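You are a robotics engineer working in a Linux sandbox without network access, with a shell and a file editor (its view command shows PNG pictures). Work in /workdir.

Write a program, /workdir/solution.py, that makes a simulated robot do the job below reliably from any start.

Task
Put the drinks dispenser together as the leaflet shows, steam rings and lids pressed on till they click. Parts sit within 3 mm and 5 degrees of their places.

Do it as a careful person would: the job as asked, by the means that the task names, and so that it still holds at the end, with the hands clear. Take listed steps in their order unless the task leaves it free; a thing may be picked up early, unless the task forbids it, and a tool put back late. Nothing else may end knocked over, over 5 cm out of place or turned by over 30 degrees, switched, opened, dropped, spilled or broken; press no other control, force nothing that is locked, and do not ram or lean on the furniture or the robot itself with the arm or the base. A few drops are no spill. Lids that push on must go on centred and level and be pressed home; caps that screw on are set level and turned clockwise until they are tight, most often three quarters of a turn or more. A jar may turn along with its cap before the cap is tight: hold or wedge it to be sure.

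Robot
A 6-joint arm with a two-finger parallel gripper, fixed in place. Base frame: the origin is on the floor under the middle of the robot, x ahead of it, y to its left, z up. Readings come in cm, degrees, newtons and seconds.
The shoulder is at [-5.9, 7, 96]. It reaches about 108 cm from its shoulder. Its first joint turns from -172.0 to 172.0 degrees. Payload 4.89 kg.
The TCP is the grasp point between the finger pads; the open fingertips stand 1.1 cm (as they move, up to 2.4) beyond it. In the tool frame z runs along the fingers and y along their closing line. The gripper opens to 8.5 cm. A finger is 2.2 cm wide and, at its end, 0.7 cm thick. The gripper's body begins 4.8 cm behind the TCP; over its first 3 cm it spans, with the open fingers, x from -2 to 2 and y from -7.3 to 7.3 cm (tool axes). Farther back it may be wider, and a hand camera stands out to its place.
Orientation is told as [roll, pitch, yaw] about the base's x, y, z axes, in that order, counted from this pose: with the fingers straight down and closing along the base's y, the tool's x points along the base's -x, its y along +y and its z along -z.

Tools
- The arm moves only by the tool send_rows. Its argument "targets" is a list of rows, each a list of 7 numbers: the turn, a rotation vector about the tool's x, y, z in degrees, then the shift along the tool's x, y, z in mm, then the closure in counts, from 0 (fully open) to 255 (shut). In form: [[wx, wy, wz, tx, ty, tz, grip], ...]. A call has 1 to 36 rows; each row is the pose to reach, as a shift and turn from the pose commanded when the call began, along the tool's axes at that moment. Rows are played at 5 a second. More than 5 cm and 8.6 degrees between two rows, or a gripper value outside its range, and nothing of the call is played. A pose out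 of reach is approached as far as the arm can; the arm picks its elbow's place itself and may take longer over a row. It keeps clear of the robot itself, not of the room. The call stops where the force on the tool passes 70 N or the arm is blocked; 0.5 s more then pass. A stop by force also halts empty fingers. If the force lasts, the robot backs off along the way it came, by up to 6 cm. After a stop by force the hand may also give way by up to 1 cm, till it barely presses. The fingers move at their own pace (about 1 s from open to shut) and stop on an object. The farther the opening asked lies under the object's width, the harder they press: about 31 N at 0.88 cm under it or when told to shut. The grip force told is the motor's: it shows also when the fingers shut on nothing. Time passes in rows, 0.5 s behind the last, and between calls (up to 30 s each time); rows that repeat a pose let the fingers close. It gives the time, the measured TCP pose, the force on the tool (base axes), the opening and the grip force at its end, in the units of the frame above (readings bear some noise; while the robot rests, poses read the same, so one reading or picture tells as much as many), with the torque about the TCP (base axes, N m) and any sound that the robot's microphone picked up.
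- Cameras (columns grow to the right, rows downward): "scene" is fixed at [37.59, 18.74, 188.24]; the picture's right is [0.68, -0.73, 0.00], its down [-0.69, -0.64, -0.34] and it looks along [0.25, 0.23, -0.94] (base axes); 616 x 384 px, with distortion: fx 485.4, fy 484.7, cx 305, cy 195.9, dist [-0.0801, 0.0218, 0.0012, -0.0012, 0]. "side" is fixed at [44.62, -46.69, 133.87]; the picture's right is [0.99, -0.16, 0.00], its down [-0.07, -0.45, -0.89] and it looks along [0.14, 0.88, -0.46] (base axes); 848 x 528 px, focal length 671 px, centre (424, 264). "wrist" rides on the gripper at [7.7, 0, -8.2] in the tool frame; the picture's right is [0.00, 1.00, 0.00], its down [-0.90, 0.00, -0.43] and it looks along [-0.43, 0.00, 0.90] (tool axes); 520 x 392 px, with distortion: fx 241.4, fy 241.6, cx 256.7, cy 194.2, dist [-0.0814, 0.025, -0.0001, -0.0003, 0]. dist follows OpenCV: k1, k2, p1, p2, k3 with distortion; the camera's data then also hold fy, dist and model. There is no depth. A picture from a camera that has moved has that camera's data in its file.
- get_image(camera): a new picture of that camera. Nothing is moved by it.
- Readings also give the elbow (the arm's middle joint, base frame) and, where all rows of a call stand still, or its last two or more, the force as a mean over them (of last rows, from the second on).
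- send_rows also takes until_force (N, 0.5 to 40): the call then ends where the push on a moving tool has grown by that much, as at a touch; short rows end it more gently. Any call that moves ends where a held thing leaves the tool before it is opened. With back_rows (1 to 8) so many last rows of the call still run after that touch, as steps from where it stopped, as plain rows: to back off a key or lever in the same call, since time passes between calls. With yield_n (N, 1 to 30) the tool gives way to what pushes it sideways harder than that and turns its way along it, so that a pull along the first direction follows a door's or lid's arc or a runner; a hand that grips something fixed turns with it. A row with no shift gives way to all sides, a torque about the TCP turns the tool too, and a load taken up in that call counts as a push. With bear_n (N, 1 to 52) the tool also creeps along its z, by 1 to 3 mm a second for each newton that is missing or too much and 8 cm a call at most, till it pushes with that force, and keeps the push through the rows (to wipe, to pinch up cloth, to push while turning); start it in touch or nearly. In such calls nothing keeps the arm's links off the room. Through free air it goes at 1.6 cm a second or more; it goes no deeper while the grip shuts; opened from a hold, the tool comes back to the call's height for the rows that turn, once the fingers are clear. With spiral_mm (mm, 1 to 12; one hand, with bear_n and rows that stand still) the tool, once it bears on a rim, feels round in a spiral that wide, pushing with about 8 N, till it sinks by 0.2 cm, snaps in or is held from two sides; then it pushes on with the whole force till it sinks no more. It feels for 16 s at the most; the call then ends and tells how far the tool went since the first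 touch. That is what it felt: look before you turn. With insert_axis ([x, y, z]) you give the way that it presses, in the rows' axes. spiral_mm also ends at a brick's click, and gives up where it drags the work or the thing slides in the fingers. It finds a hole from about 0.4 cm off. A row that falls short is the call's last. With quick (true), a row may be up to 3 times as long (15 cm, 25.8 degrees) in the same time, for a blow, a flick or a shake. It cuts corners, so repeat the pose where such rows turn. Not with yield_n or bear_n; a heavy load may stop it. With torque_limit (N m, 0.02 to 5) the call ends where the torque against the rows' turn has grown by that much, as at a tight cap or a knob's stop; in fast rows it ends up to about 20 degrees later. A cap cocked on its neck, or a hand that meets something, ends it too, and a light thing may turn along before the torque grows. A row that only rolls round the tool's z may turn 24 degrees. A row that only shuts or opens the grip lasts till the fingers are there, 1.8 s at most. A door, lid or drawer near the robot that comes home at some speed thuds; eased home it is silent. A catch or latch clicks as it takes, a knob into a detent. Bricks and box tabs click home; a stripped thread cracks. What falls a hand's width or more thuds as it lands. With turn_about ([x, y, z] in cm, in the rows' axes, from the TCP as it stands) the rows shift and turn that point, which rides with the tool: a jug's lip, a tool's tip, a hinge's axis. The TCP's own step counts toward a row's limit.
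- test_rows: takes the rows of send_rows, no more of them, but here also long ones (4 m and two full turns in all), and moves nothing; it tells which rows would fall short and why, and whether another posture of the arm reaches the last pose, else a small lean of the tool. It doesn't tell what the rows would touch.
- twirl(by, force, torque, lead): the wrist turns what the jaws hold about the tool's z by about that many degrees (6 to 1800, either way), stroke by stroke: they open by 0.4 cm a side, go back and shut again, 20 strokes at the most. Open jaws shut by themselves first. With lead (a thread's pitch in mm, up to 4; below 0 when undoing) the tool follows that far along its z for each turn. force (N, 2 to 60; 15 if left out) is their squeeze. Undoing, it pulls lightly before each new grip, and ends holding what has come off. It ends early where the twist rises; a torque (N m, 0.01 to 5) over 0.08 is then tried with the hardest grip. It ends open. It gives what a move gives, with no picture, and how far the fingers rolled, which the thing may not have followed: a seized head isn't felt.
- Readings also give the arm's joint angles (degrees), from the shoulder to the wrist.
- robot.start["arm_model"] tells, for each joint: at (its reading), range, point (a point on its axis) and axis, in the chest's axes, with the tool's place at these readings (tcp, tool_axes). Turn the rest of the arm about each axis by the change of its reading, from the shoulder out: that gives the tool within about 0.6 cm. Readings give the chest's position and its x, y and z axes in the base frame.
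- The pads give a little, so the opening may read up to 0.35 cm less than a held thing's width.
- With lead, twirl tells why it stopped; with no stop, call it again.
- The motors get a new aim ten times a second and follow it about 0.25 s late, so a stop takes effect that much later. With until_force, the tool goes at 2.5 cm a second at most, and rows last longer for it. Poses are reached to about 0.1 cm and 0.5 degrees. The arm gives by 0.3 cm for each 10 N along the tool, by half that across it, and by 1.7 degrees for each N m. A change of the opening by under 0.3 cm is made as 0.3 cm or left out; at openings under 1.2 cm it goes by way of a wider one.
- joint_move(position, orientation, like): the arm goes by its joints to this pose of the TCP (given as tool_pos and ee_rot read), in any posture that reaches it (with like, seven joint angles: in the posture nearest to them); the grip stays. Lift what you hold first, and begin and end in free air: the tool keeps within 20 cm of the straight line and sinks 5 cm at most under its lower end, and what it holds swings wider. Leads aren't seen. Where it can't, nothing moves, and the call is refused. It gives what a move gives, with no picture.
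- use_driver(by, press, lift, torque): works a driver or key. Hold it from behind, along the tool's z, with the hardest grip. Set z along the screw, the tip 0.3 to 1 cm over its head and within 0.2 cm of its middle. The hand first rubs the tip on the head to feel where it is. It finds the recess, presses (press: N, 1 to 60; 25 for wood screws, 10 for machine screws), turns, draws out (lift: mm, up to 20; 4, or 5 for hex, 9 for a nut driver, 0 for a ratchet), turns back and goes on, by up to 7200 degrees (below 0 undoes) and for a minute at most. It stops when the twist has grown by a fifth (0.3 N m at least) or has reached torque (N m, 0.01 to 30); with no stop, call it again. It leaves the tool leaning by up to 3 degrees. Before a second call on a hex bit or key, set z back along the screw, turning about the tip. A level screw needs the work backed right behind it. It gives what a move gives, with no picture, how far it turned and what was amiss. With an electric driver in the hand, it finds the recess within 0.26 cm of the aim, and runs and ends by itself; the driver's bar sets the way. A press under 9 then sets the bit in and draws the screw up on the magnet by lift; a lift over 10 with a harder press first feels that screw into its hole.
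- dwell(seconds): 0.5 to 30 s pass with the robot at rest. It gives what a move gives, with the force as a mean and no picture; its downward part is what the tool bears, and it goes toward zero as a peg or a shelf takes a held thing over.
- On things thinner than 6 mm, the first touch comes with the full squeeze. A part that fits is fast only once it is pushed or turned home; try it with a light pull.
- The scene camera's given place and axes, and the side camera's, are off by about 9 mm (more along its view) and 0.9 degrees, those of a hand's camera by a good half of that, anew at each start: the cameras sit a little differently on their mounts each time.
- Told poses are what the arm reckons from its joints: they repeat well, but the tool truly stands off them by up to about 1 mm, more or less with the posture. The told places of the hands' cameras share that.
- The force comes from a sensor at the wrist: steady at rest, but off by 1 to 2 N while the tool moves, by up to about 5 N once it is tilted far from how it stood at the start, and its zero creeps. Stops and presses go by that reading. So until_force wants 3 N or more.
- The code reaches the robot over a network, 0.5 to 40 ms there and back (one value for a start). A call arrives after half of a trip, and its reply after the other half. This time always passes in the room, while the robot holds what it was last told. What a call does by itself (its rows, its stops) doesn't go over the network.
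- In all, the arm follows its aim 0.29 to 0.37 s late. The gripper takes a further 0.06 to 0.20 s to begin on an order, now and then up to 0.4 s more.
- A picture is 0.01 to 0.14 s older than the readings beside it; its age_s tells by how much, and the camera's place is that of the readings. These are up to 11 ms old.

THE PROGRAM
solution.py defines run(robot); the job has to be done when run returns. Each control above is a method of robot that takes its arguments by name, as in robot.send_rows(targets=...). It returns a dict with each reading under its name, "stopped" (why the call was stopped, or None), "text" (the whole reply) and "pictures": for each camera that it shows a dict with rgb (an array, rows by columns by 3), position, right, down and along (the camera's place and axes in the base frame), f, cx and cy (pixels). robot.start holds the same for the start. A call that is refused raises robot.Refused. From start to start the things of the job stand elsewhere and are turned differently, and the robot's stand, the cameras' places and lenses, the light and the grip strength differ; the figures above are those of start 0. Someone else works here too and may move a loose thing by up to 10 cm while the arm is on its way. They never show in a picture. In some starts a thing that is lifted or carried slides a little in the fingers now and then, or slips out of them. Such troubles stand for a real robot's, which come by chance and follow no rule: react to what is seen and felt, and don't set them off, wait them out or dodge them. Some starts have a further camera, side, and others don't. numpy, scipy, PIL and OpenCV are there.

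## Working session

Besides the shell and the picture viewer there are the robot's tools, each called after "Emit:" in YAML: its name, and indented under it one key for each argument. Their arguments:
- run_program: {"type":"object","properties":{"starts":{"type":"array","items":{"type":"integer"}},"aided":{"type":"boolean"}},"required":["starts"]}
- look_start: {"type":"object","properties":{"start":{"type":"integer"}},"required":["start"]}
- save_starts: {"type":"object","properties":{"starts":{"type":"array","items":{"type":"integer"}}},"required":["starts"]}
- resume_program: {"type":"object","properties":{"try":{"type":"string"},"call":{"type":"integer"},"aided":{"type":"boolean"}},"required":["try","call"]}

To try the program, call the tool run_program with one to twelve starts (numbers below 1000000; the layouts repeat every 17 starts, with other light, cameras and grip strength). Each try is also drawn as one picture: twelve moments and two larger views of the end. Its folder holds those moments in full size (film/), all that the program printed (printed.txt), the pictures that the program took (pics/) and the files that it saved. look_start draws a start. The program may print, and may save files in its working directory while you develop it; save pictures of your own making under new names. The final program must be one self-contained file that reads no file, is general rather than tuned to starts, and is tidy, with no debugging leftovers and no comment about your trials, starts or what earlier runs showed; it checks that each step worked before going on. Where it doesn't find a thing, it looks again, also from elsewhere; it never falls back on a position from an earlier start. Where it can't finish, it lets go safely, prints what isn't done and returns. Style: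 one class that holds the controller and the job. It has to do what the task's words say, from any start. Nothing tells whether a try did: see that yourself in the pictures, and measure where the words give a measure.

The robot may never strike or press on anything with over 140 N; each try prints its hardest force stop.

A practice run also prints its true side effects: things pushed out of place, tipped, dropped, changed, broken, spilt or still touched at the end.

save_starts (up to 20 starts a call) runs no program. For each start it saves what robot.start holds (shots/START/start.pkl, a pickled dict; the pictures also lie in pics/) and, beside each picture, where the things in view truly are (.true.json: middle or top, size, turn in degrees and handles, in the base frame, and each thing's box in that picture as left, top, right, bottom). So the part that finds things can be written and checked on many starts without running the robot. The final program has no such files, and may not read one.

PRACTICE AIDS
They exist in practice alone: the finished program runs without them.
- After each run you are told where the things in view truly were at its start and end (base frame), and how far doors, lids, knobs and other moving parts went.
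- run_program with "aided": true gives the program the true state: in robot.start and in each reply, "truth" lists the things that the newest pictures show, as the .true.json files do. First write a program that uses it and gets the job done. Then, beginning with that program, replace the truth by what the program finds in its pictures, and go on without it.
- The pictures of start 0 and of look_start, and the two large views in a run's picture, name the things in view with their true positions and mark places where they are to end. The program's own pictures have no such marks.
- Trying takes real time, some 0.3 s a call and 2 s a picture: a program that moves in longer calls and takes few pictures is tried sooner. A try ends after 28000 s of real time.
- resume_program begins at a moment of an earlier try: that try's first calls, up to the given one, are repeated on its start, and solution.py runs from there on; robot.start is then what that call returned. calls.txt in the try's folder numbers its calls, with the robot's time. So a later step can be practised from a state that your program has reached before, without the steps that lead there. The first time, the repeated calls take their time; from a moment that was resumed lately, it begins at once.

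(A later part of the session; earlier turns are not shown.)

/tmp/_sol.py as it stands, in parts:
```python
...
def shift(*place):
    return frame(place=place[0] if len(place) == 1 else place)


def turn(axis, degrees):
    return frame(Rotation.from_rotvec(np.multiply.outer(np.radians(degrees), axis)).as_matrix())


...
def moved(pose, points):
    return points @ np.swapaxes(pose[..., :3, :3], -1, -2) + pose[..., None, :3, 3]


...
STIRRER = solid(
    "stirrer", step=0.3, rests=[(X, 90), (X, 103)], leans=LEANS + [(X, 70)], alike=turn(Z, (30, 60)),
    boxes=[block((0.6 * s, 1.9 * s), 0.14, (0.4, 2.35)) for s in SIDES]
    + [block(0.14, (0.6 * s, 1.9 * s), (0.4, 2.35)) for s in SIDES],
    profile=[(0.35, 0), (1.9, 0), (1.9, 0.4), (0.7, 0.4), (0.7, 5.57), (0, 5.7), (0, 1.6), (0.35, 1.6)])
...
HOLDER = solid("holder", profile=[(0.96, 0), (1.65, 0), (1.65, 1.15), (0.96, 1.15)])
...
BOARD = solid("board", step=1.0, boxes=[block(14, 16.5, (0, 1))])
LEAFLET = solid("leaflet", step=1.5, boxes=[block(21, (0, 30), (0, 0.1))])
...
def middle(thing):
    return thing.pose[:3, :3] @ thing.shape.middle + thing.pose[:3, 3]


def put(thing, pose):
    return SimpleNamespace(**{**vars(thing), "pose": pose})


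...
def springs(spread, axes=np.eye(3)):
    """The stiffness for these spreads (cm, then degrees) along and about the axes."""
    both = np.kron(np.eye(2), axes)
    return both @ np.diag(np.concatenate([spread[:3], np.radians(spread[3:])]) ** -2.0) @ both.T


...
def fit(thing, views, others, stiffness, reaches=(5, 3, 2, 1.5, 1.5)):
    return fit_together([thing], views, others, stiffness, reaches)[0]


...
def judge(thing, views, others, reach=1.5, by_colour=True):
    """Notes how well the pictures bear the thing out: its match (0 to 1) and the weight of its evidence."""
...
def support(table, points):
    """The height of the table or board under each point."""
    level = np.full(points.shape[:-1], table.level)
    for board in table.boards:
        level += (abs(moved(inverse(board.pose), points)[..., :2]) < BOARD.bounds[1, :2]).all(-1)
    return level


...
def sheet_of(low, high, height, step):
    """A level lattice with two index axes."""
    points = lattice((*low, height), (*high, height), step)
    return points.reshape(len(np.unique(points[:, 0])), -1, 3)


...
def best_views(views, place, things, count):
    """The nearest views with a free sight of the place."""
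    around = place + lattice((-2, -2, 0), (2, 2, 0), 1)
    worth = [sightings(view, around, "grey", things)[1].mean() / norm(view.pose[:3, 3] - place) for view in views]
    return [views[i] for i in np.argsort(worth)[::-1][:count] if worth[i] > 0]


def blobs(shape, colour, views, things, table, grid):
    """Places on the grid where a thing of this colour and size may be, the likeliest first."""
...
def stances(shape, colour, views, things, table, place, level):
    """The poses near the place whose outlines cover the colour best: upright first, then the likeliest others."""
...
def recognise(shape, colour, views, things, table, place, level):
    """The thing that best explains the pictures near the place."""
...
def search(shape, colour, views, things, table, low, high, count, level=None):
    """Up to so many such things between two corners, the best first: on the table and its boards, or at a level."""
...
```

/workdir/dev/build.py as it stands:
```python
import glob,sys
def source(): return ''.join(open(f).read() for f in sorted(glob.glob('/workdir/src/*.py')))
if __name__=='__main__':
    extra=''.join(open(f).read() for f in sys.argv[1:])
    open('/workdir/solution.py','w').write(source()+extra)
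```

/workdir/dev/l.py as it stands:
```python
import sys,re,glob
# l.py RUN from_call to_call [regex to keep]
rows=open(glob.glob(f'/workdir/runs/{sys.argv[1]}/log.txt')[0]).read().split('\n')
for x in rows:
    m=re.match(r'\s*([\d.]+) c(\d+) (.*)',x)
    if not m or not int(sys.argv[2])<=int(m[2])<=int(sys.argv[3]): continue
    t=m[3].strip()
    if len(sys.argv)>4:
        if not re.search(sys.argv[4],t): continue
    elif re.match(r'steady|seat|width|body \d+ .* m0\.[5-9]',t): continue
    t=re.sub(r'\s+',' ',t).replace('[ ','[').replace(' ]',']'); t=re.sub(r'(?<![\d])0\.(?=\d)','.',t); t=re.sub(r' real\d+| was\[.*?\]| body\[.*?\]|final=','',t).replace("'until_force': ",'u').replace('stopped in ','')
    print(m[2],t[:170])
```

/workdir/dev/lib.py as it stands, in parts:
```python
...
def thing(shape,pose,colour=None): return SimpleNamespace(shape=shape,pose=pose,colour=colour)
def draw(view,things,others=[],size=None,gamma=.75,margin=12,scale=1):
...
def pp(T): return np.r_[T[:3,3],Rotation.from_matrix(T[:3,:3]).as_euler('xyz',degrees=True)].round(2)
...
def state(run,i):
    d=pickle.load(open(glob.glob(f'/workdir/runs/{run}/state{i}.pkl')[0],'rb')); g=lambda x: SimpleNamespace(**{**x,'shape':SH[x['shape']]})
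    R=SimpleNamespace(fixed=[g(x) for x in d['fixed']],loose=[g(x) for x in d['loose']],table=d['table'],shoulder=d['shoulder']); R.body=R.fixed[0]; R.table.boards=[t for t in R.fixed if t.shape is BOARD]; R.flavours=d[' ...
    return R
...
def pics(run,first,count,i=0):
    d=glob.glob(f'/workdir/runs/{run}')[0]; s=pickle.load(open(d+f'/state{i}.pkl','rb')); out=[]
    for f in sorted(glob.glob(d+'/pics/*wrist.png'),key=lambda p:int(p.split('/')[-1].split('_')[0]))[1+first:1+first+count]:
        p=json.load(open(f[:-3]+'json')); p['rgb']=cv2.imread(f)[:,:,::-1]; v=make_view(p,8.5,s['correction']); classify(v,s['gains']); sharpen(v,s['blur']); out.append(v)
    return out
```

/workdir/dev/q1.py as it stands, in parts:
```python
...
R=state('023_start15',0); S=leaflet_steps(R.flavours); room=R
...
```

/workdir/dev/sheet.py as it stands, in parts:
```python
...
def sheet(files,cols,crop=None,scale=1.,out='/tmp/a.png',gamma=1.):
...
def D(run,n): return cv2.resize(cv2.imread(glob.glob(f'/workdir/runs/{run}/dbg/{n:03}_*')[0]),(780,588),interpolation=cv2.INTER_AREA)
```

View /tmp/a.png

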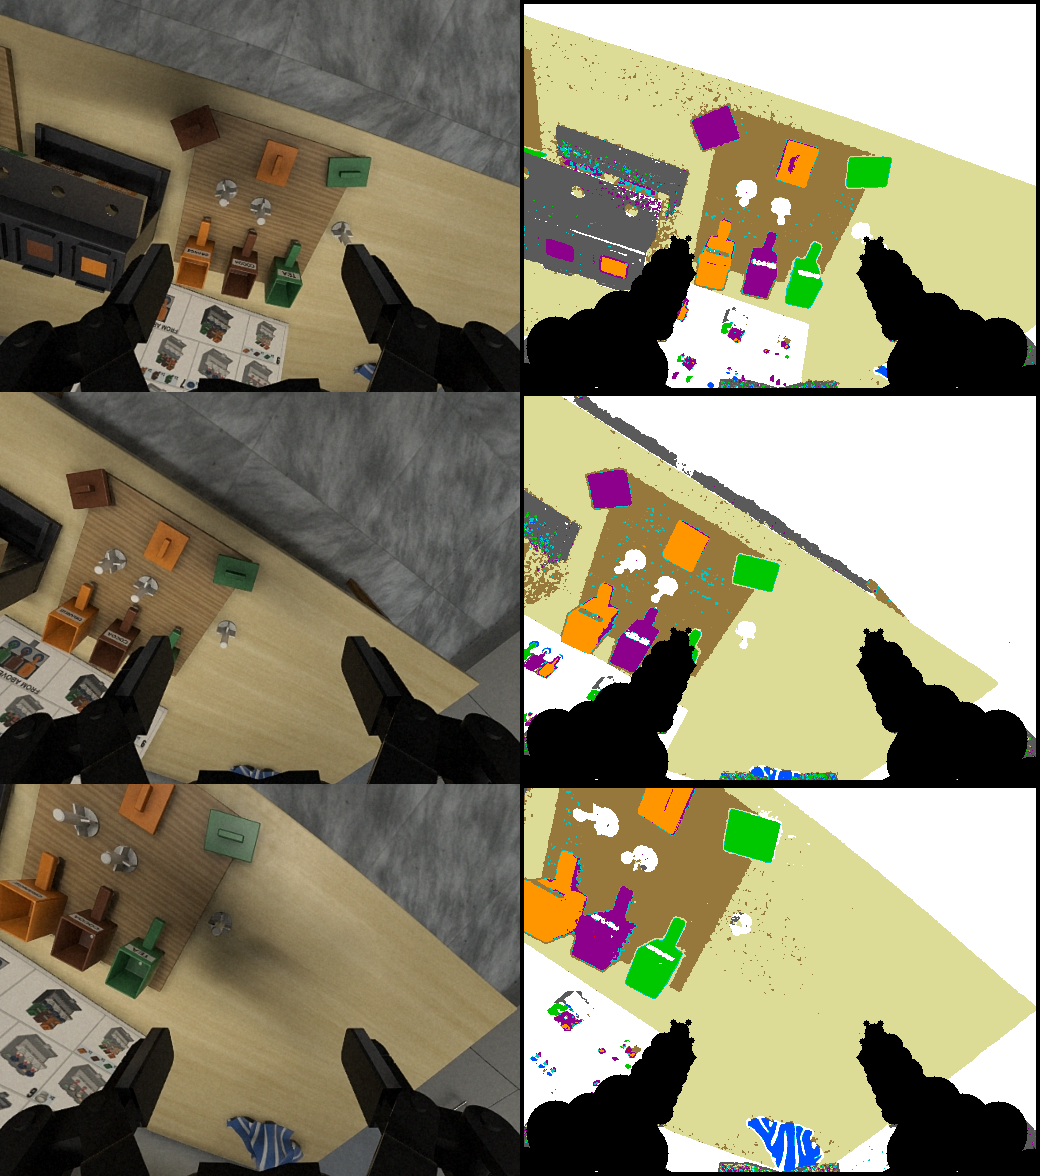

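```bash
cd /workdir/dev; cat > q2.py <<'EOF'
from lib import *
V=pics('023_start13',0,19); R=state('023_start13',0)
L=[t for t in R.fixed if t.shape is LEAFLET][0]; print(pp(L.pose))
things=[t for t in R.fixed+R.loose if t.shape not in (BOARD,STIRRER,HOLDER)]
grid=sheet_of(R.table.low,R.table.high,0,1.5*STIRRER.step); grid[...,2]=2.85+support(R.table,grid)
print(blobs(STIRRER,'white',V,things,R.table,grid)[:16])
sheet([draw(V[i],[L]) for i in (2,3,7,8,9,10)],3)
tb=SimpleNamespace(**{**vars(R.table),'boards':[]})
grid=sheet_of(R.table.low,R.table.high,0,1.5*LEAFLET.step); h=moved(LEAFLET.tips[0],LEAFLET.middle[None])[0,2]; grid[...,2]=h+R.table.level+.5
B=blobs(LEAFLET,'paper',V,[R.body],tb,grid); print(B)
for p in B[:3]:
    t=recognise(LEAFLET,'paper',V,[R.body],tb,p,p[2]-h); print(pp(t.pose),t.match)
EOF
python q2.py
```

```text
[  -8.95  132.31   73.21   57.2    -0.56 -130.78]
[[ 66.55  82.2   76.78]
 [ 59.8   91.65  76.78]
 [ 58.9   93.45  76.78]
 [ 74.65  70.5   76.78]
 [ 78.7   79.5   76.78]
 [ 79.6   76.8   76.78]
 [ 90.4   37.65  77.78]
 [ 94.9   33.15  77.78]
 [ 92.2   34.95  77.78]
 [ 83.65  73.65  76.78]
 [ 30.1   78.6   76.78]
 [ 80.05  22.35  77.78]
 [ 73.75  28.2   77.78]
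 [103.45  23.7   76.78]
 [ 41.35  65.55  77.78]
 [ 44.5   60.6   77.78]]
[[ 70.82  82.2   87.44]
 [ -3.43 113.7   87.44]
 [ 16.82  70.95  87.44]]
[ 64.34  85.49  74.54  58.65   0.1  -49.6 ] 0.3876088893015016
[ -10.31  132.05   73.01   58.61   -0.53 -129.91] 0.4577181194428693
[ 17.39  60.63  74.61  59.52  -1.18 114.92] 0.1404473149378607
```

View /tmp/a.png

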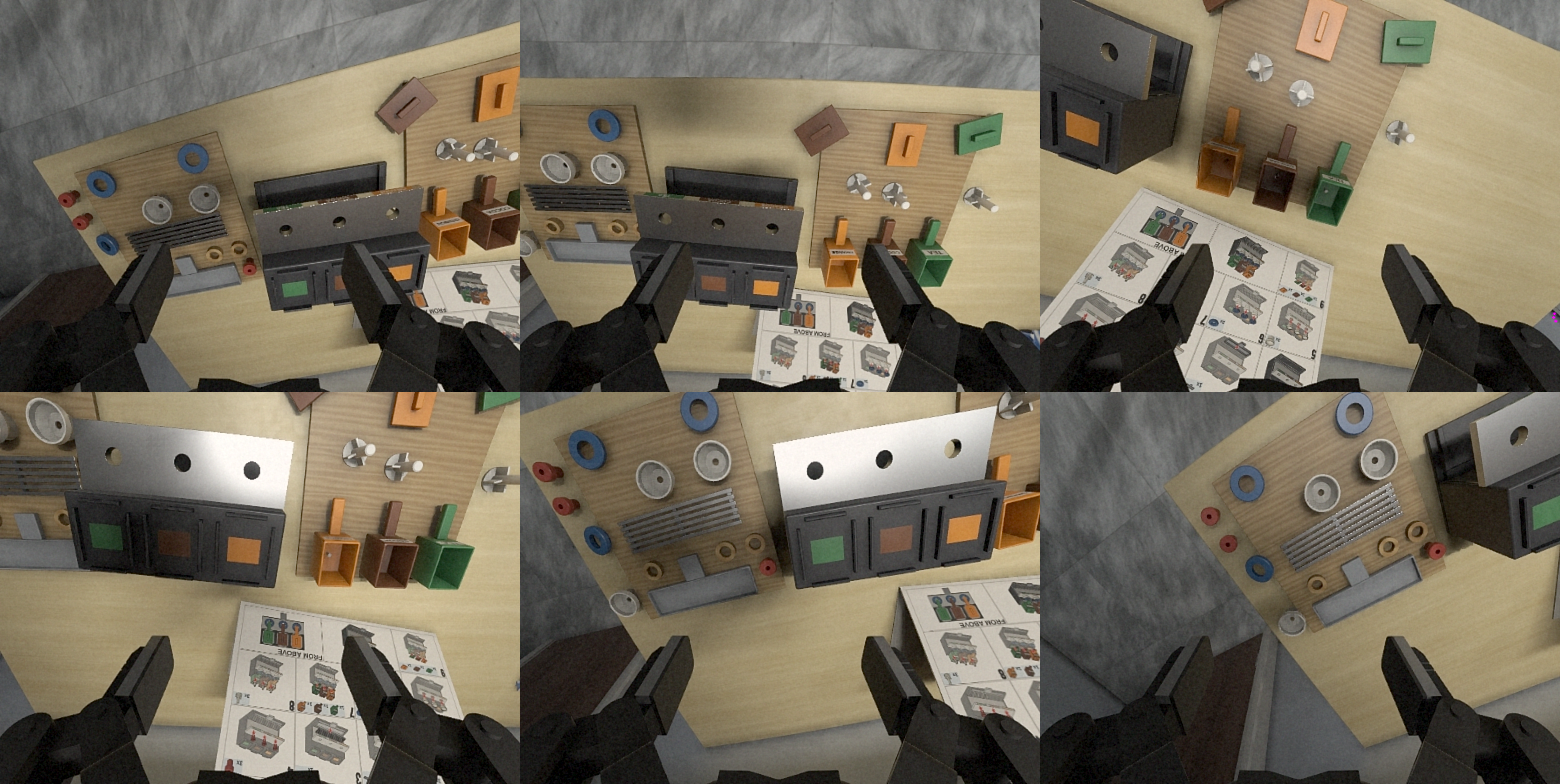

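```bash
cd /workdir/dev; grep -ho "leaflet:[0-9.t]*" ../runs/02[23]_*/log.txt | tr '\n' ' '; cat > q2.py <<'EOF'
from lib import *
V=pics('023_start13',0,19); R=state('023_start13',0)
tb=SimpleNamespace(**{**vars(R.table),'boards':[]}); h=moved(LEAFLET.tips[0],LEAFLET.middle[None])[0,2]
p=np.array([70.82,82.2,87.44]); W=best_views(V,p,[R.body],12); print(len(W))
for m,pose in stances(LEAFLET,'paper',W,[R.body],tb,p,p[2]-h):
    print(m,pp(pose))
    t0=thing(LEAFLET,pose,'paper')
    for dx in (-4,0,4):
      for dy in (-3,0,3):
        for yaw in (0,):
          t=fit(put(t0,pose@turn(X,-60)@shift(dx,dy,0)@turn(Z,yaw)@turn(X,60)),W,[R.body],springs((1,1,.6,8,8,20)),(9.6,7.2,3,2,2,1.5)); judge(t,W,[R.body]); print(dx,dy,pp(t.pose),round(t.match,2),round(t.evidence,1))
    for sp,re in (((3,3,.1,.3,.3,10),(20,16,12,9,7,5,3,2,2,1.5)),((3,3,.6,8,8,20),(20,16,12,9,7,5,3,2,2,1.5))):
        t=fit(t0,W,[R.body],springs(sp),re); judge(t,W,[R.body]); print(sp,pp(t.pose),round(t.match,2),round(t.evidence,1))
sheet([draw(v,[t0]) for v in W[:9]],3)
EOF
python q2.py
```

```text
leaflet:0.90t60 leaflet:0.81t60 leaflet:0.88t60 leaflet:0.86t60 leaflet:0.83t60 leaflet:0.90t60 leaflet:0.89t60 leaflet:0.87t60 leaflet:0.75t60 leaflet:0.49t57 leaflet:0.92t60 leaflet:0.88t60 leaflet:0.86t60 leaflet:0.83t60 leaflet:0.89t60 leaflet:0.89t60 leaflet:0.86t60 10
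2448.4000091552734 [ 65.37  86.59  74.42  60.     0.   -50.  ]
-4 -3 [ 60.22  87.86  74.59  59.19   0.27 -54.3 ] 0.48 5.7
-4 0 [ 63.83  89.76  73.3   62.13  -1.06 -50.81] 0.28 0.8
-4 3 [ 65.48  91.42  73.74  60.89   0.5  -48.1 ] 0.27 0.5
0 -3 [ 62.81  84.37  74.46  59.99  -0.04 -54.54] 0.92 15.7
0 0 [ 64.32  85.32  74.57  58.32  -0.14 -49.43] 0.4 3.5
0 3 [ 67.6   88.05  74.7   56.97   0.53 -47.42] 0.29 0.8
4 -3 [ 65.37  81.4   74.17  61.38   0.5  -53.35] 0.42 3.6
4 0 [ 67.78  83.36  73.86  61.34   0.25 -48.99] 0.27 0.5
4 3 [ 69.76  85.08  75.12  55.27   0.1  -50.35] 0.24 -0.1
(3, 3, 0.1, 0.3, 0.3, 10) [ 62.82  84.38  74.45  60.    -0.03 -54.54] 0.92 15.7
(3, 3, 0.6, 8, 8, 20) [ 62.81  84.37  74.46  59.99  -0.04 -54.54] 0.92 15.7
```

View /tmp/a.png

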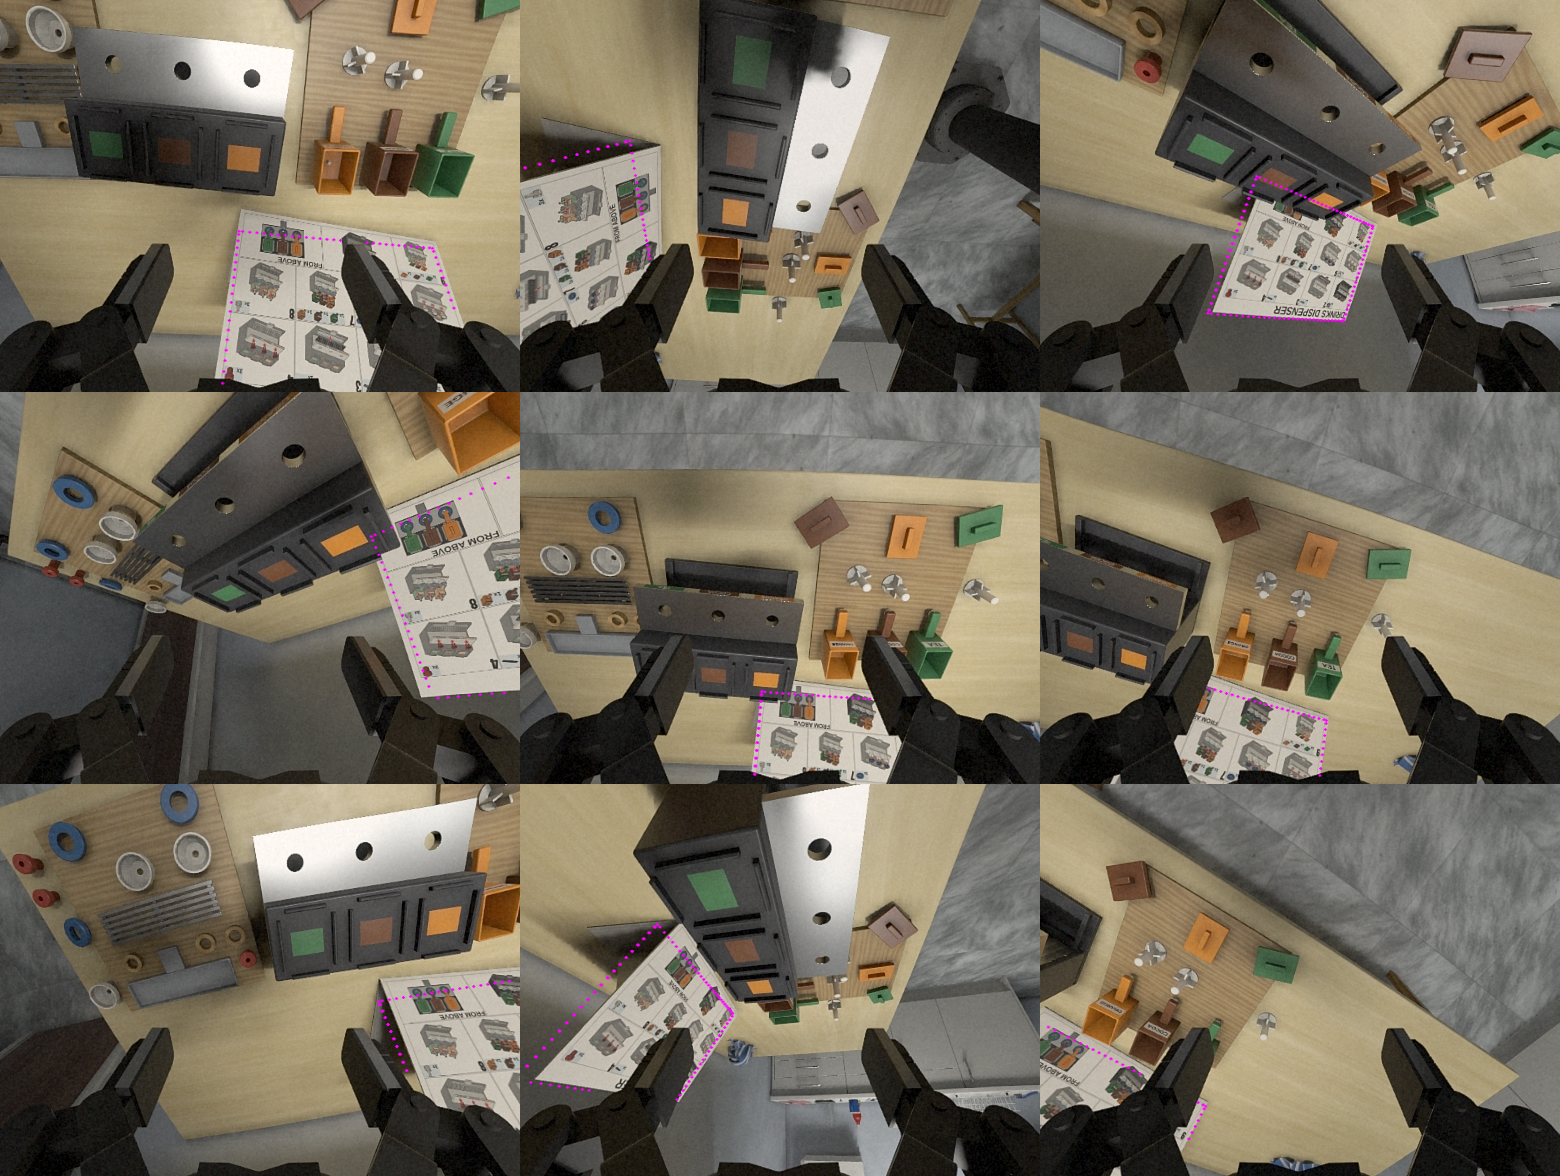

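```bash
cd /workdir; grep -h " located" runs/02[0-3]_*/log.txt | python -c "
import sys,re
L=[(float(re.search(r' m([\d.]+)',l)[1]),l.split()[3],'true' in l) for l in sys.stdin]
print(len(L)); print(sorted(L)[:45])"; python dev/l.py 023_start6 0 999 | grep -n "step 8\|step 9\|step 10\|step 11" | head
```

```text
184
[(0.3, 'stirrer', False), (0.32, 'funnel', False), (0.32, 'stirrer', False), (0.32, 'stirrer', False), (0.32, 'stirrer', False), (0.32, 'stirrer', False), (0.32, 'stirrer', False), (0.32, 'stirrer', False), (0.33, 'funnel', False), (0.33, 'funnel', False), (0.33, 'funnel', False), (0.33, 'stirrer', False), (0.33, 'stirrer', False), (0.33, 'stirrer', False), (0.34, 'stirrer', False), (0.36, 'funnel', False), (0.38, 'funnel', False), (0.38, 'nozzle', True), (0.39, 'nozzle', True), (0.41, 'funnel', False), (0.41, 'funnel', False), (0.42, 'funnel', False), (0.42, 'nozzle', True), (0.43, 'funnel', False), (0.43, 'funnel', False), (0.43, 'nozzle', True), (0.44, 'canister', True), (0.44, 'nozzle', True), (0.44, 'nozzle', True), (0.44, 'ring', True), (0.45, 'nozzle', True), (0.47, 'nozzle', True), (0.47, 'stirrer', False), (0.48, 'funnel', True), (0.48, 'nozzle', True), (0.49, 'stirrer', True), (0.5, 'nozzle', True), (0.5, 'nozzle', True), (0.5, 'ring', False), (0.51, 'canister', True), (0.51, 'canister', True), (0.51, 'nozzle', True), (0.52, 'nozzle', True), (0.52, 'ring', False), (0.53, 'ring', False)]
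93:279 == step 8 steam ring
98:292 == step 8 steam ring
120:341 == step 8 steam ring
136:367 == step 8 steam ring
154:399 == step 9 steam ring
166:422 == step 10 steam ring
178:445 == step 11 canister
```

```bash
cd /workdir; cat runs/023_start6/printed.txt | head -5; python dev/l.py 023_start6 0 999 | awk '/step 8/{f=1} /step 11/{f=0} f' | cut -c1-170 | head -90
```

```text
Not done: the click of a steam ring
t1223 real1582 cpu89 rss245 8:the part slipped out
279 == step 8 steam ring
279 grasp ring blue True cost2.4 w5.2 lean0 phi0 st48
283 refit ring v1 m.54 e3.2 g.54 flat [-.01 0. -0.] true[.04 -.01 -.02] #36
287 > {} row 5: the held thing left the tool [-.2 -.4 -.7]
287 !! the part slipped out
292 == step 8 steam ring
296 refit ring v2 m.08 e-2.7 g.20 tilt1 [.03 .01 .01] #38
304 refit ring v6 m.09 e-4.6 g.22 tilt1 [.02 .01 -.01] #40
304 located ring m.75 [62.38 19.2 75.16] tilt1 true[.02 0. .54]
304 grasp ring blue True cost3.7 w5.2 lean1 phi0 st48
307 refit ring v1 m.61 e3.9 g.61 tilt0 [.06 .03 .01] true[-.04 -.03 .53] #41
313 hold ring m.56 w5.2 [-.21 -0. .26] [0. -5.24 0.] true[-.24 .05 .67] #42
316 lead_in True tool-way [-.01 .02 -.13]
319 refit ring v1 m.59 e3.8 g.59 tilt1 [-.21 .09 0.] true[-0. .01 .52] #43
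319 home? True [.17 -.15 -.01 .06 -.2 179.98]
324 > {u28} row 13: touch [0. -.3 3.3]
324 feel short 2.79 [-.03 -.02 -2.79]
327 > {u38} row 16: touch [.5 .4 4.3]
327 feel short 2.80 [-0. .04 -2.8]
329 press False
330 refit ring v1 m.62 e4.1 g.62 tilt1 [-.04 .11 -0.] true[-.06 0. .52] #44
330 home? False [.17 -.26 -.03 .5 .46 180.]
337 refit ring v4 m.65 e8.9 g.65 tilt1 [-.06 .09 .03] true[-.04 .02 .49]
337 home? False [.19 -.25 .02 .7 .63 -179.92]
341 refit ring v2 m.54 e4.6 g.54 tilt1 [-.08 .07 .11] true[-.02 .04 .41]
341 located ring m.54 [63.22 52.56 89.39] tilt1 true[-.02 .04 .41]
341 home? False [.22 -.22 .1 -1.11 .79 -179.69]
341 == step 8 steam ring
345 refit ring v2 m.61 e5.5 g.61 tilt1 [.07 -.04 -.1] true[-.08 .08 .5]
345 located ring m.61 [63.28 52.52 89.3] tilt1 true[-.08 .08 .5]
345 home? True [.17 -.17 .01 -1.05 .59 -179.55]
350 > {u28} row 13: touch [-.1 .3 3.5]
350 feel short 2.75 [-.11 -.01 -2.75]
353 > {u38} row 16: touch [-.3 -.4 4.2]
353 feel short 2.76 [-.02 -0. -2.76]
355 press False
356 refit ring v1 m.53 e3.1 g.53 tilt2 [-.37 -.02 0.] true[-.01 -.1 .5] #45
356 home? False [.54 -.26 0. -2.01 .52 -179.52]
363 refit ring v4 m.58 e7.4 g.58 tilt1 [-.34 -.12 -0.] true[-.05 -0. .51]
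363 home? False [.51 -.19 0. .56 .21 -179.48]
367 refit ring v2 m.58 e5.3 g.58 tilt0 [-.35 -.12 .01] true[-.03 -0. .49]
367 located ring m.59 [62.94 52.41 89.31] tilt0 true[-.04 -.01 .49]
367 home? False [.52 -.18 .01 -.69 -.07 174.52]
367 == step 8 steam ring
371 refit ring v2 m.56 e5.0 g.56 tilt0 [-.02 -.02 .04] true[-.02 .01 .45]
371 located ring m.56 [62.92 52.39 89.35] tilt0 true[-.02 .01 .45]
371 home? False [.55 -.17 .05 -.71 .39 174.84]
371 grasp ring blue True cost3.4 w5.2 lean0 phi0 st69
375 refit ring v1 m.57 e3.5 g.57 tilt1 [.01 .02 0.] true[-.02 -.01 .45] #46
382 hold ring m.44 w5.2 [-0. 0. -0.] [0. -0. 0.] true[-.05 -.04 .4] #47
385 feel short .21 [-.04 .06 -.2]
385 lead_in True tool-way [-.02 .07 .1]
388 refit ring v1 m.67 e4.6 g.67 tilt0 [-.04 -.04 -.01] true[-.08 0. .52] #48
388 home? True [.02 .03 -0. -.43 -.28 179.99]
393 > {u28} row 14: touch [-.4 .1 -.3]
393 feel short 2.58 [-.05 -.04 -2.58]
396 > {u38} row 17: touch [-.2 .1 3.7]
396 feel short 2.78 [-.08 -.05 -2.78]
398 press False
399 refit ring v1 m.62 e4.1 g.62 tilt1 [-0. -.02 -0.] true[-.08 .03 .52] #49
399 home? True [.05 .03 -0. -.53 -.35 -179.99]
399 == step 9 steam ring
399 grasp ring blue True cost2.8 w5.2 lean15 phi15 st58
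403 refit ring v1 m.53 e3.1 g.53 flat [.03 .07 -0.] #50
410 body 1 [.04 .03 -0. .03] m.47 e5.1
410 hold ring m.59 w5.11 [.02 -0. .05] [-.01 1.52 0.] #51
413 feel short .25 [-.06 .05 -.24]
413 lead_in True tool-way [-.04 .06 .14]
416 refit ring v1 m.57 e3.5 g.57 tilt0 [.03 -.05 .01] #52
416 home? True [-.02 .09 .01 -.15 .04 -150.01]
420 > {u28} heard: snap | row 14: touch [0. -.5 1.6]
420 feel short 2.14 [-.03 .04 -2.14]
422 press True
422 == step 10 steam ring
422 grasp ring blue True cost2.7 w5.2 lean0 phi0 st69
426 refit ring v1 m.67 e4.6 g.67 flat [.03 -.01 0.] #53
432 body 1 [-.02 .03 .02 .01] m.48 e6.0
432 hold ring m.45 w5.17 [.02 .01 0.] [0. -.02 0.] #54
435 feel short .20 [-.01 .01 -.2]
435 lead_in True tool-way [-.01 .01 .1]
438 refit ring v1 m.62 e4.1 g.62 tilt1 [.11 -.01 -0.] #55
438 home? True [-.09 .05 -.02 .57 -.1 -149.99]
443 > {u28} heard: snap | row 15: touch [-.2 -.3 1.]
443 feel short 2.16 [-.03 0. -2.16]
445 press True
```

```bash
cd /workdir/dev; python -c "
from sheet import *
r='023_start6'
sheet([D(r,36),D(r,41),D(r,42),D(r,43)],2)"; grep -n "" ../runs/023_start6/calls.txt | sed -n 292,305p | cut -c1-100
```

```text
292:292 600.9 s get_image
293:293 603.7 s send_rows
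294:294 603.7 s get_image
295:295 607.8 s send_rows
296:296 607.8 s get_image
297:297 610.4 s send_rows
298:298 610.5 s get_image
299:299 613.7 s send_rows
300:300 613.8 s get_image
301:301 616.8 s send_rows
302:302 616.9 s get_image
303:303 620.5 s send_rows
304:304 620.6 s get_image
305:305 623.0 s send_rows
```

View /tmp/a.png

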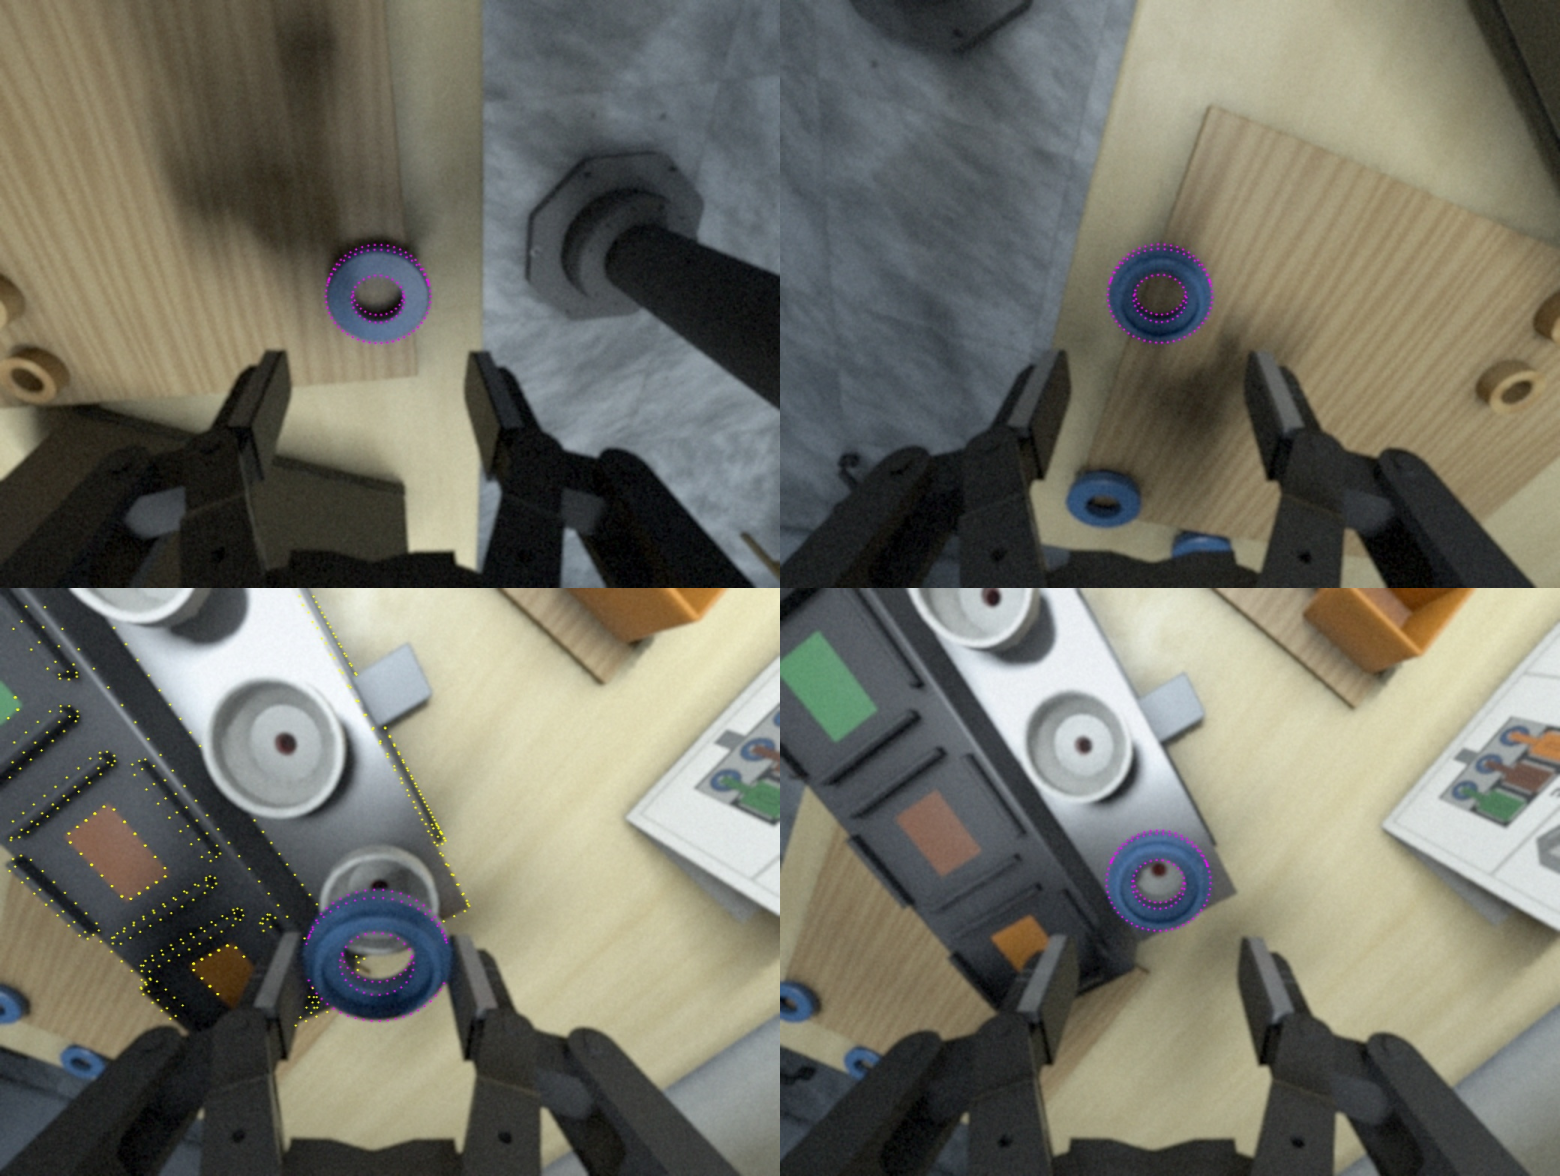

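```bash
cd /workdir; cat runs/023_start8/printed.txt | head -5; python dev/l.py 023_start8 0 999 | awk '/step 8/{f=1} f' | cut -c1-190 | head -64
```

```text
ABORT
t789 real1206 cpu72 rss245 9:the part didn't go in; 9:no grip on the part; 9:no grip on the part; 9:no grip on the part; 9:no grip on the part; 9:no grip on the part; 9:no grip on the part; 9:no grip on the part; 9:no grip on the part; 9:no grip on the part; 9:no grip on the part; 9:no grip on the part; 9:no grip on the part
214 == step 8 steam ring
214 grasp ring blue True cost2.4 w5.2 lean0 phi0 st49
217 refit ring v1 m.49 e2.6 g.49 flat [.01 -.05 -0.] true[.01 .01 .02] #30
223 hold ring m.48 w5.16 [.02 0. 0.] [0. .01 -0.] true[.05 -.03 .04] #31
226 feel short .25 [-.02 .05 -.24]
226 lead_in True tool-way [.05 -.03 .14]
229 refit ring v1 m.60 e3.8 g.60 tilt0 [-.12 -.1 0.] true[.03 -.08 .1] #32
229 home? True [-.03 -.18 0. -.12 .21 74.99]
234 > {u28} heard: snap | row 15: touch [-1.5 .2 2.1]
234 feel short 2.16 [-.09 -.05 -2.15]
236 press True
236 == step 9 steam ring
236 grasp ring blue True cost2.4 w5.2 lean0 phi0 st51
240 refit ring v1 m.50 e2.8 g.50 flat [.01 .03 -0.] #33
247 hold ring m.47 w5.08 [-.09 0. -.61] [0. -3.05 0.] #34
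249 > {u5} row 6: touch [.1 1.3 -.4]
249 feel short .61 [.01 .01 -.61]
250 > {'bear_n': 8} mean force: [-.14, .73, 7.0] | the tool went since the first touch: [-.25, .06, -.03] [2.8 0. 6.6]
251 > {'bear_n': 1} mean force: [.89, -.2, 2.91] [.7 -.1 1.7]
252 > {u5} row 4: touch [0. .3 .7]
252 feel short .63 [.08 -.03 -.62]
252 lead_in False tool-way [-.36 -.15 .52]
256 hold ring m.45 w5.08 [.03 0. 0.] [-0. .02 -0.] #35
259 > {u5} row 6: touch [.1 0. -.5]
259 feel short .67 [.05 -.05 -.67]
260 > {'bear_n': 8} mean force: [-.87, .33, 7.0] | the tool went since the first touch: [-.21, -.07, -.11] [1.6 1.1 7.1]
261 > {'bear_n': 1} mean force: [1.89, 1.37, 2.59] [1.8 1.7 1.4]
262 > {u5} row 3: touch [.1 -.3 .2]
262 feel short .53 [-.03 -.02 -.53]
262 lead_in False tool-way [-.24 -.18 .43]
266 hold ring m.44 w5.08 [.15 .01 -.19] [.01 4.95 -0.] #36
269 > {u5} row 6: touch [-.9 .5 -.1]
269 feel short .75 [.03 .05 -.75]
270 > {'bear_n': 8} mean force: [-1.05, -.33, 6.74] | the tool went since the first touch: [.14, .04, -.12] [2.3 1.5 4.7]
271 > {'bear_n': 1} mean force: [2.38, 1.44, 2.01] [2.4 1.2 1.1]
272 > {u5} row 4: touch [1.2 1.5 -.7]
272 feel short .64 [.02 -.02 -.64]
272 lead_in False tool-way [.02 .02 .54]
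274 !! the part didn't go in
280 > {u5} row 6: touch [-.1 .2 .1]
280 feel short 1.91 [.41 .2 -1.86]
282 == step 9 steam ring
287 refit ring v2 m.66 e6.4 g.66 tilt0 [-.14 -.03 -.48]
287 located ring m.66 [66.67 11.87 78.64] tilt0
287 grasp ring blue True cost1.7 w5.2 lean0 phi0 st51
291 refit ring v1 m.64 e4.3 g.64 tilt1 [-0. -0. -.01] #37
298 hold ring m.40 w5.08 [-.05 .01 -.01] [0. -.03 0.] #38
301 lead_in True tool-way [.06 -.02 -.1]
304 refit ring v1 m.19 e-.6 g.24 tilt0 [-.03 -.05 -0.] #39
311 refit ring v4 m.18 e-1.5 g.22 tilt1 [-.07 .02 -.04] #41
315 refit ring v2 m.19 e-1.0 g.23 tilt4 [-.3 -.03 .17] #43
323 refit ring v6 m.16 e-2.4 g.21 tilt2 [-.01 -.03 -.06] #45
323 located ring m.67 [57.38 41.96 86.67] tilt6
323 home? False [.04 -.13 -2.51 5.71 2.03 58.34]
323 == step 9 steam ring
327 refit ring v2 m.50 e2.7 g.50 tilt6 [-0. -.02 -.03]
327 located ring m.50 [57.38 41.94 86.63] tilt6
327 home? False [.05 -.15 -2.55 5.59 2.71 58.63]
327 !! no grip on the part
331 == step 9 steam ring
335 refit ring v2 m.58 e4.0 g.58 tilt7 [-.02 .05 .04]
335 located ring m.60 [57.36 41.99 86.67] tilt6
335 home? False [.04 -.12 -2.51 4.02 4.47 34.38]
335 !! no grip on the part
```

```bash
cd /workdir; cat runs/023_start3/printed.txt | head -5; python dev/l.py 023_start3 0 999 | awk '/step 1 /{f=1} /step 2/{f=0} f' | cut -c1-190 | head -60
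```

```text
The dispenser is assembled.
t1059 real1397 cpu75 rss242 1:no hold on the part; 1:no hold on the part
72 == step 1 drip grid
77 refit grid v2 m.79 e19.9 g.79 flat [.05 -.07 0.] true[.05 .04 .01]
77 located grid m.79 [73.65 23.46 75.49] tilt0 true[.05 .04 .01]
77 grasp grid grey False cost15.9 w5.6 lean0 phi0 st62
81 refit grid v1 m.68 e11.3 g.68 flat [-0. -.01 0.] true[.05 .05 .01] #4
82 > {u5} row 15: touch [-.1 -.1 .1]
82 feel short .60 [-0. -.07 -.6]
83 !! no hold on the part
88 == step 1 drip grid
92 refit grid v2 m.34 e3.6 g.42 flat [.02 -.01 -0.] #6
92 located grid m.65 [72.47 28.8 75.49] tilt0 true[-.67 -.7 .01]
92 grasp grid grey False cost15.9 w5.6 lean0 phi0 st63
96 refit grid v1 m.59 e8.7 g.59 flat [.01 -.01 0.] true[-.68 -.69 .01] #7
97 > {u5} row 15: touch [.5 .1 2.]
97 feel short .61 [0. -.03 -.61]
98 !! no hold on the part
103 == step 1 drip grid
107 refit grid v2 m.66 e16.7 g.66 flat [.02 -.01 -0.] true[-.7 -.69 .01]
107 located grid m.75 [71.8 28.08 75.49] tilt0 true[0. .02 .01]
107 grasp grid grey False cost15.9 w5.6 lean0 phi0 st62
111 refit grid v1 m.70 e12.6 g.70 flat [-.08 .07 -0.] true[.08 -.05 .01] #8
118 hold grid m.62 w5.61 [.05 .06 0.] [.03 -.02 .03] true[.06 -.06 -.02] #9
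122 == step 1 drip grid
127 refit grid v2 m.75 e20.1 g.75 flat [0. -.01 0.] true[.05 -.07 0.]
127 located grid m.75 [50.15 41.87 86.2] tilt0 true[.05 -.07 0.]
127 grasp canister orange False cost.0 w5.4 lean0 phi0 st68
131 refit canister v1 m.45 e3.1 g.60 flat [-.07 .02 -0.] true[.01 -.03 .05] #10
138 body 1 [-.03 0. 0. -0.] m.11 e-1.0
138 hold canister m.40 w5.39 [-.04 .02 0.] [.01 .04 -.03] true[-0. -.08 .09] #11
142 grasp grid grey True cost7.2 w5.6 lean52 phi52 st24
147 refit grid v1 m.75 e14.1 g.75 flat [-.05 -.02 0.] true[.1 -.04 0.] #12
154 body 1 [-0. .05 .01 -.03] m.34 e1.0
154 hold grid m.68 w5.61 [.04 .02 .01] [-.28 .05 .42] true[.07 .01 -.02] #13
157 > {u5} row 7: touch [1.4 -2.6 .5]
157 feel short .17 [-.04 -0. -.16]
157 lead_in True tool-way [-.02 .03 .06]
164 body 1 [0. 0. -0. .04] m.45 e1.1
164 refit grid v1 m.67 e9.0 g.67 tilt2 [.02 .04 -.01] true[.06 -.02 -.06] #14
169 refit grid v1 m.59 e3.2 g.59 tilt1 [-.02 .06 -0.] true[.18 -.07 -.07] #15
169 home? True [-.05 .07 -.01 -.89 -.63 -179.94]
```

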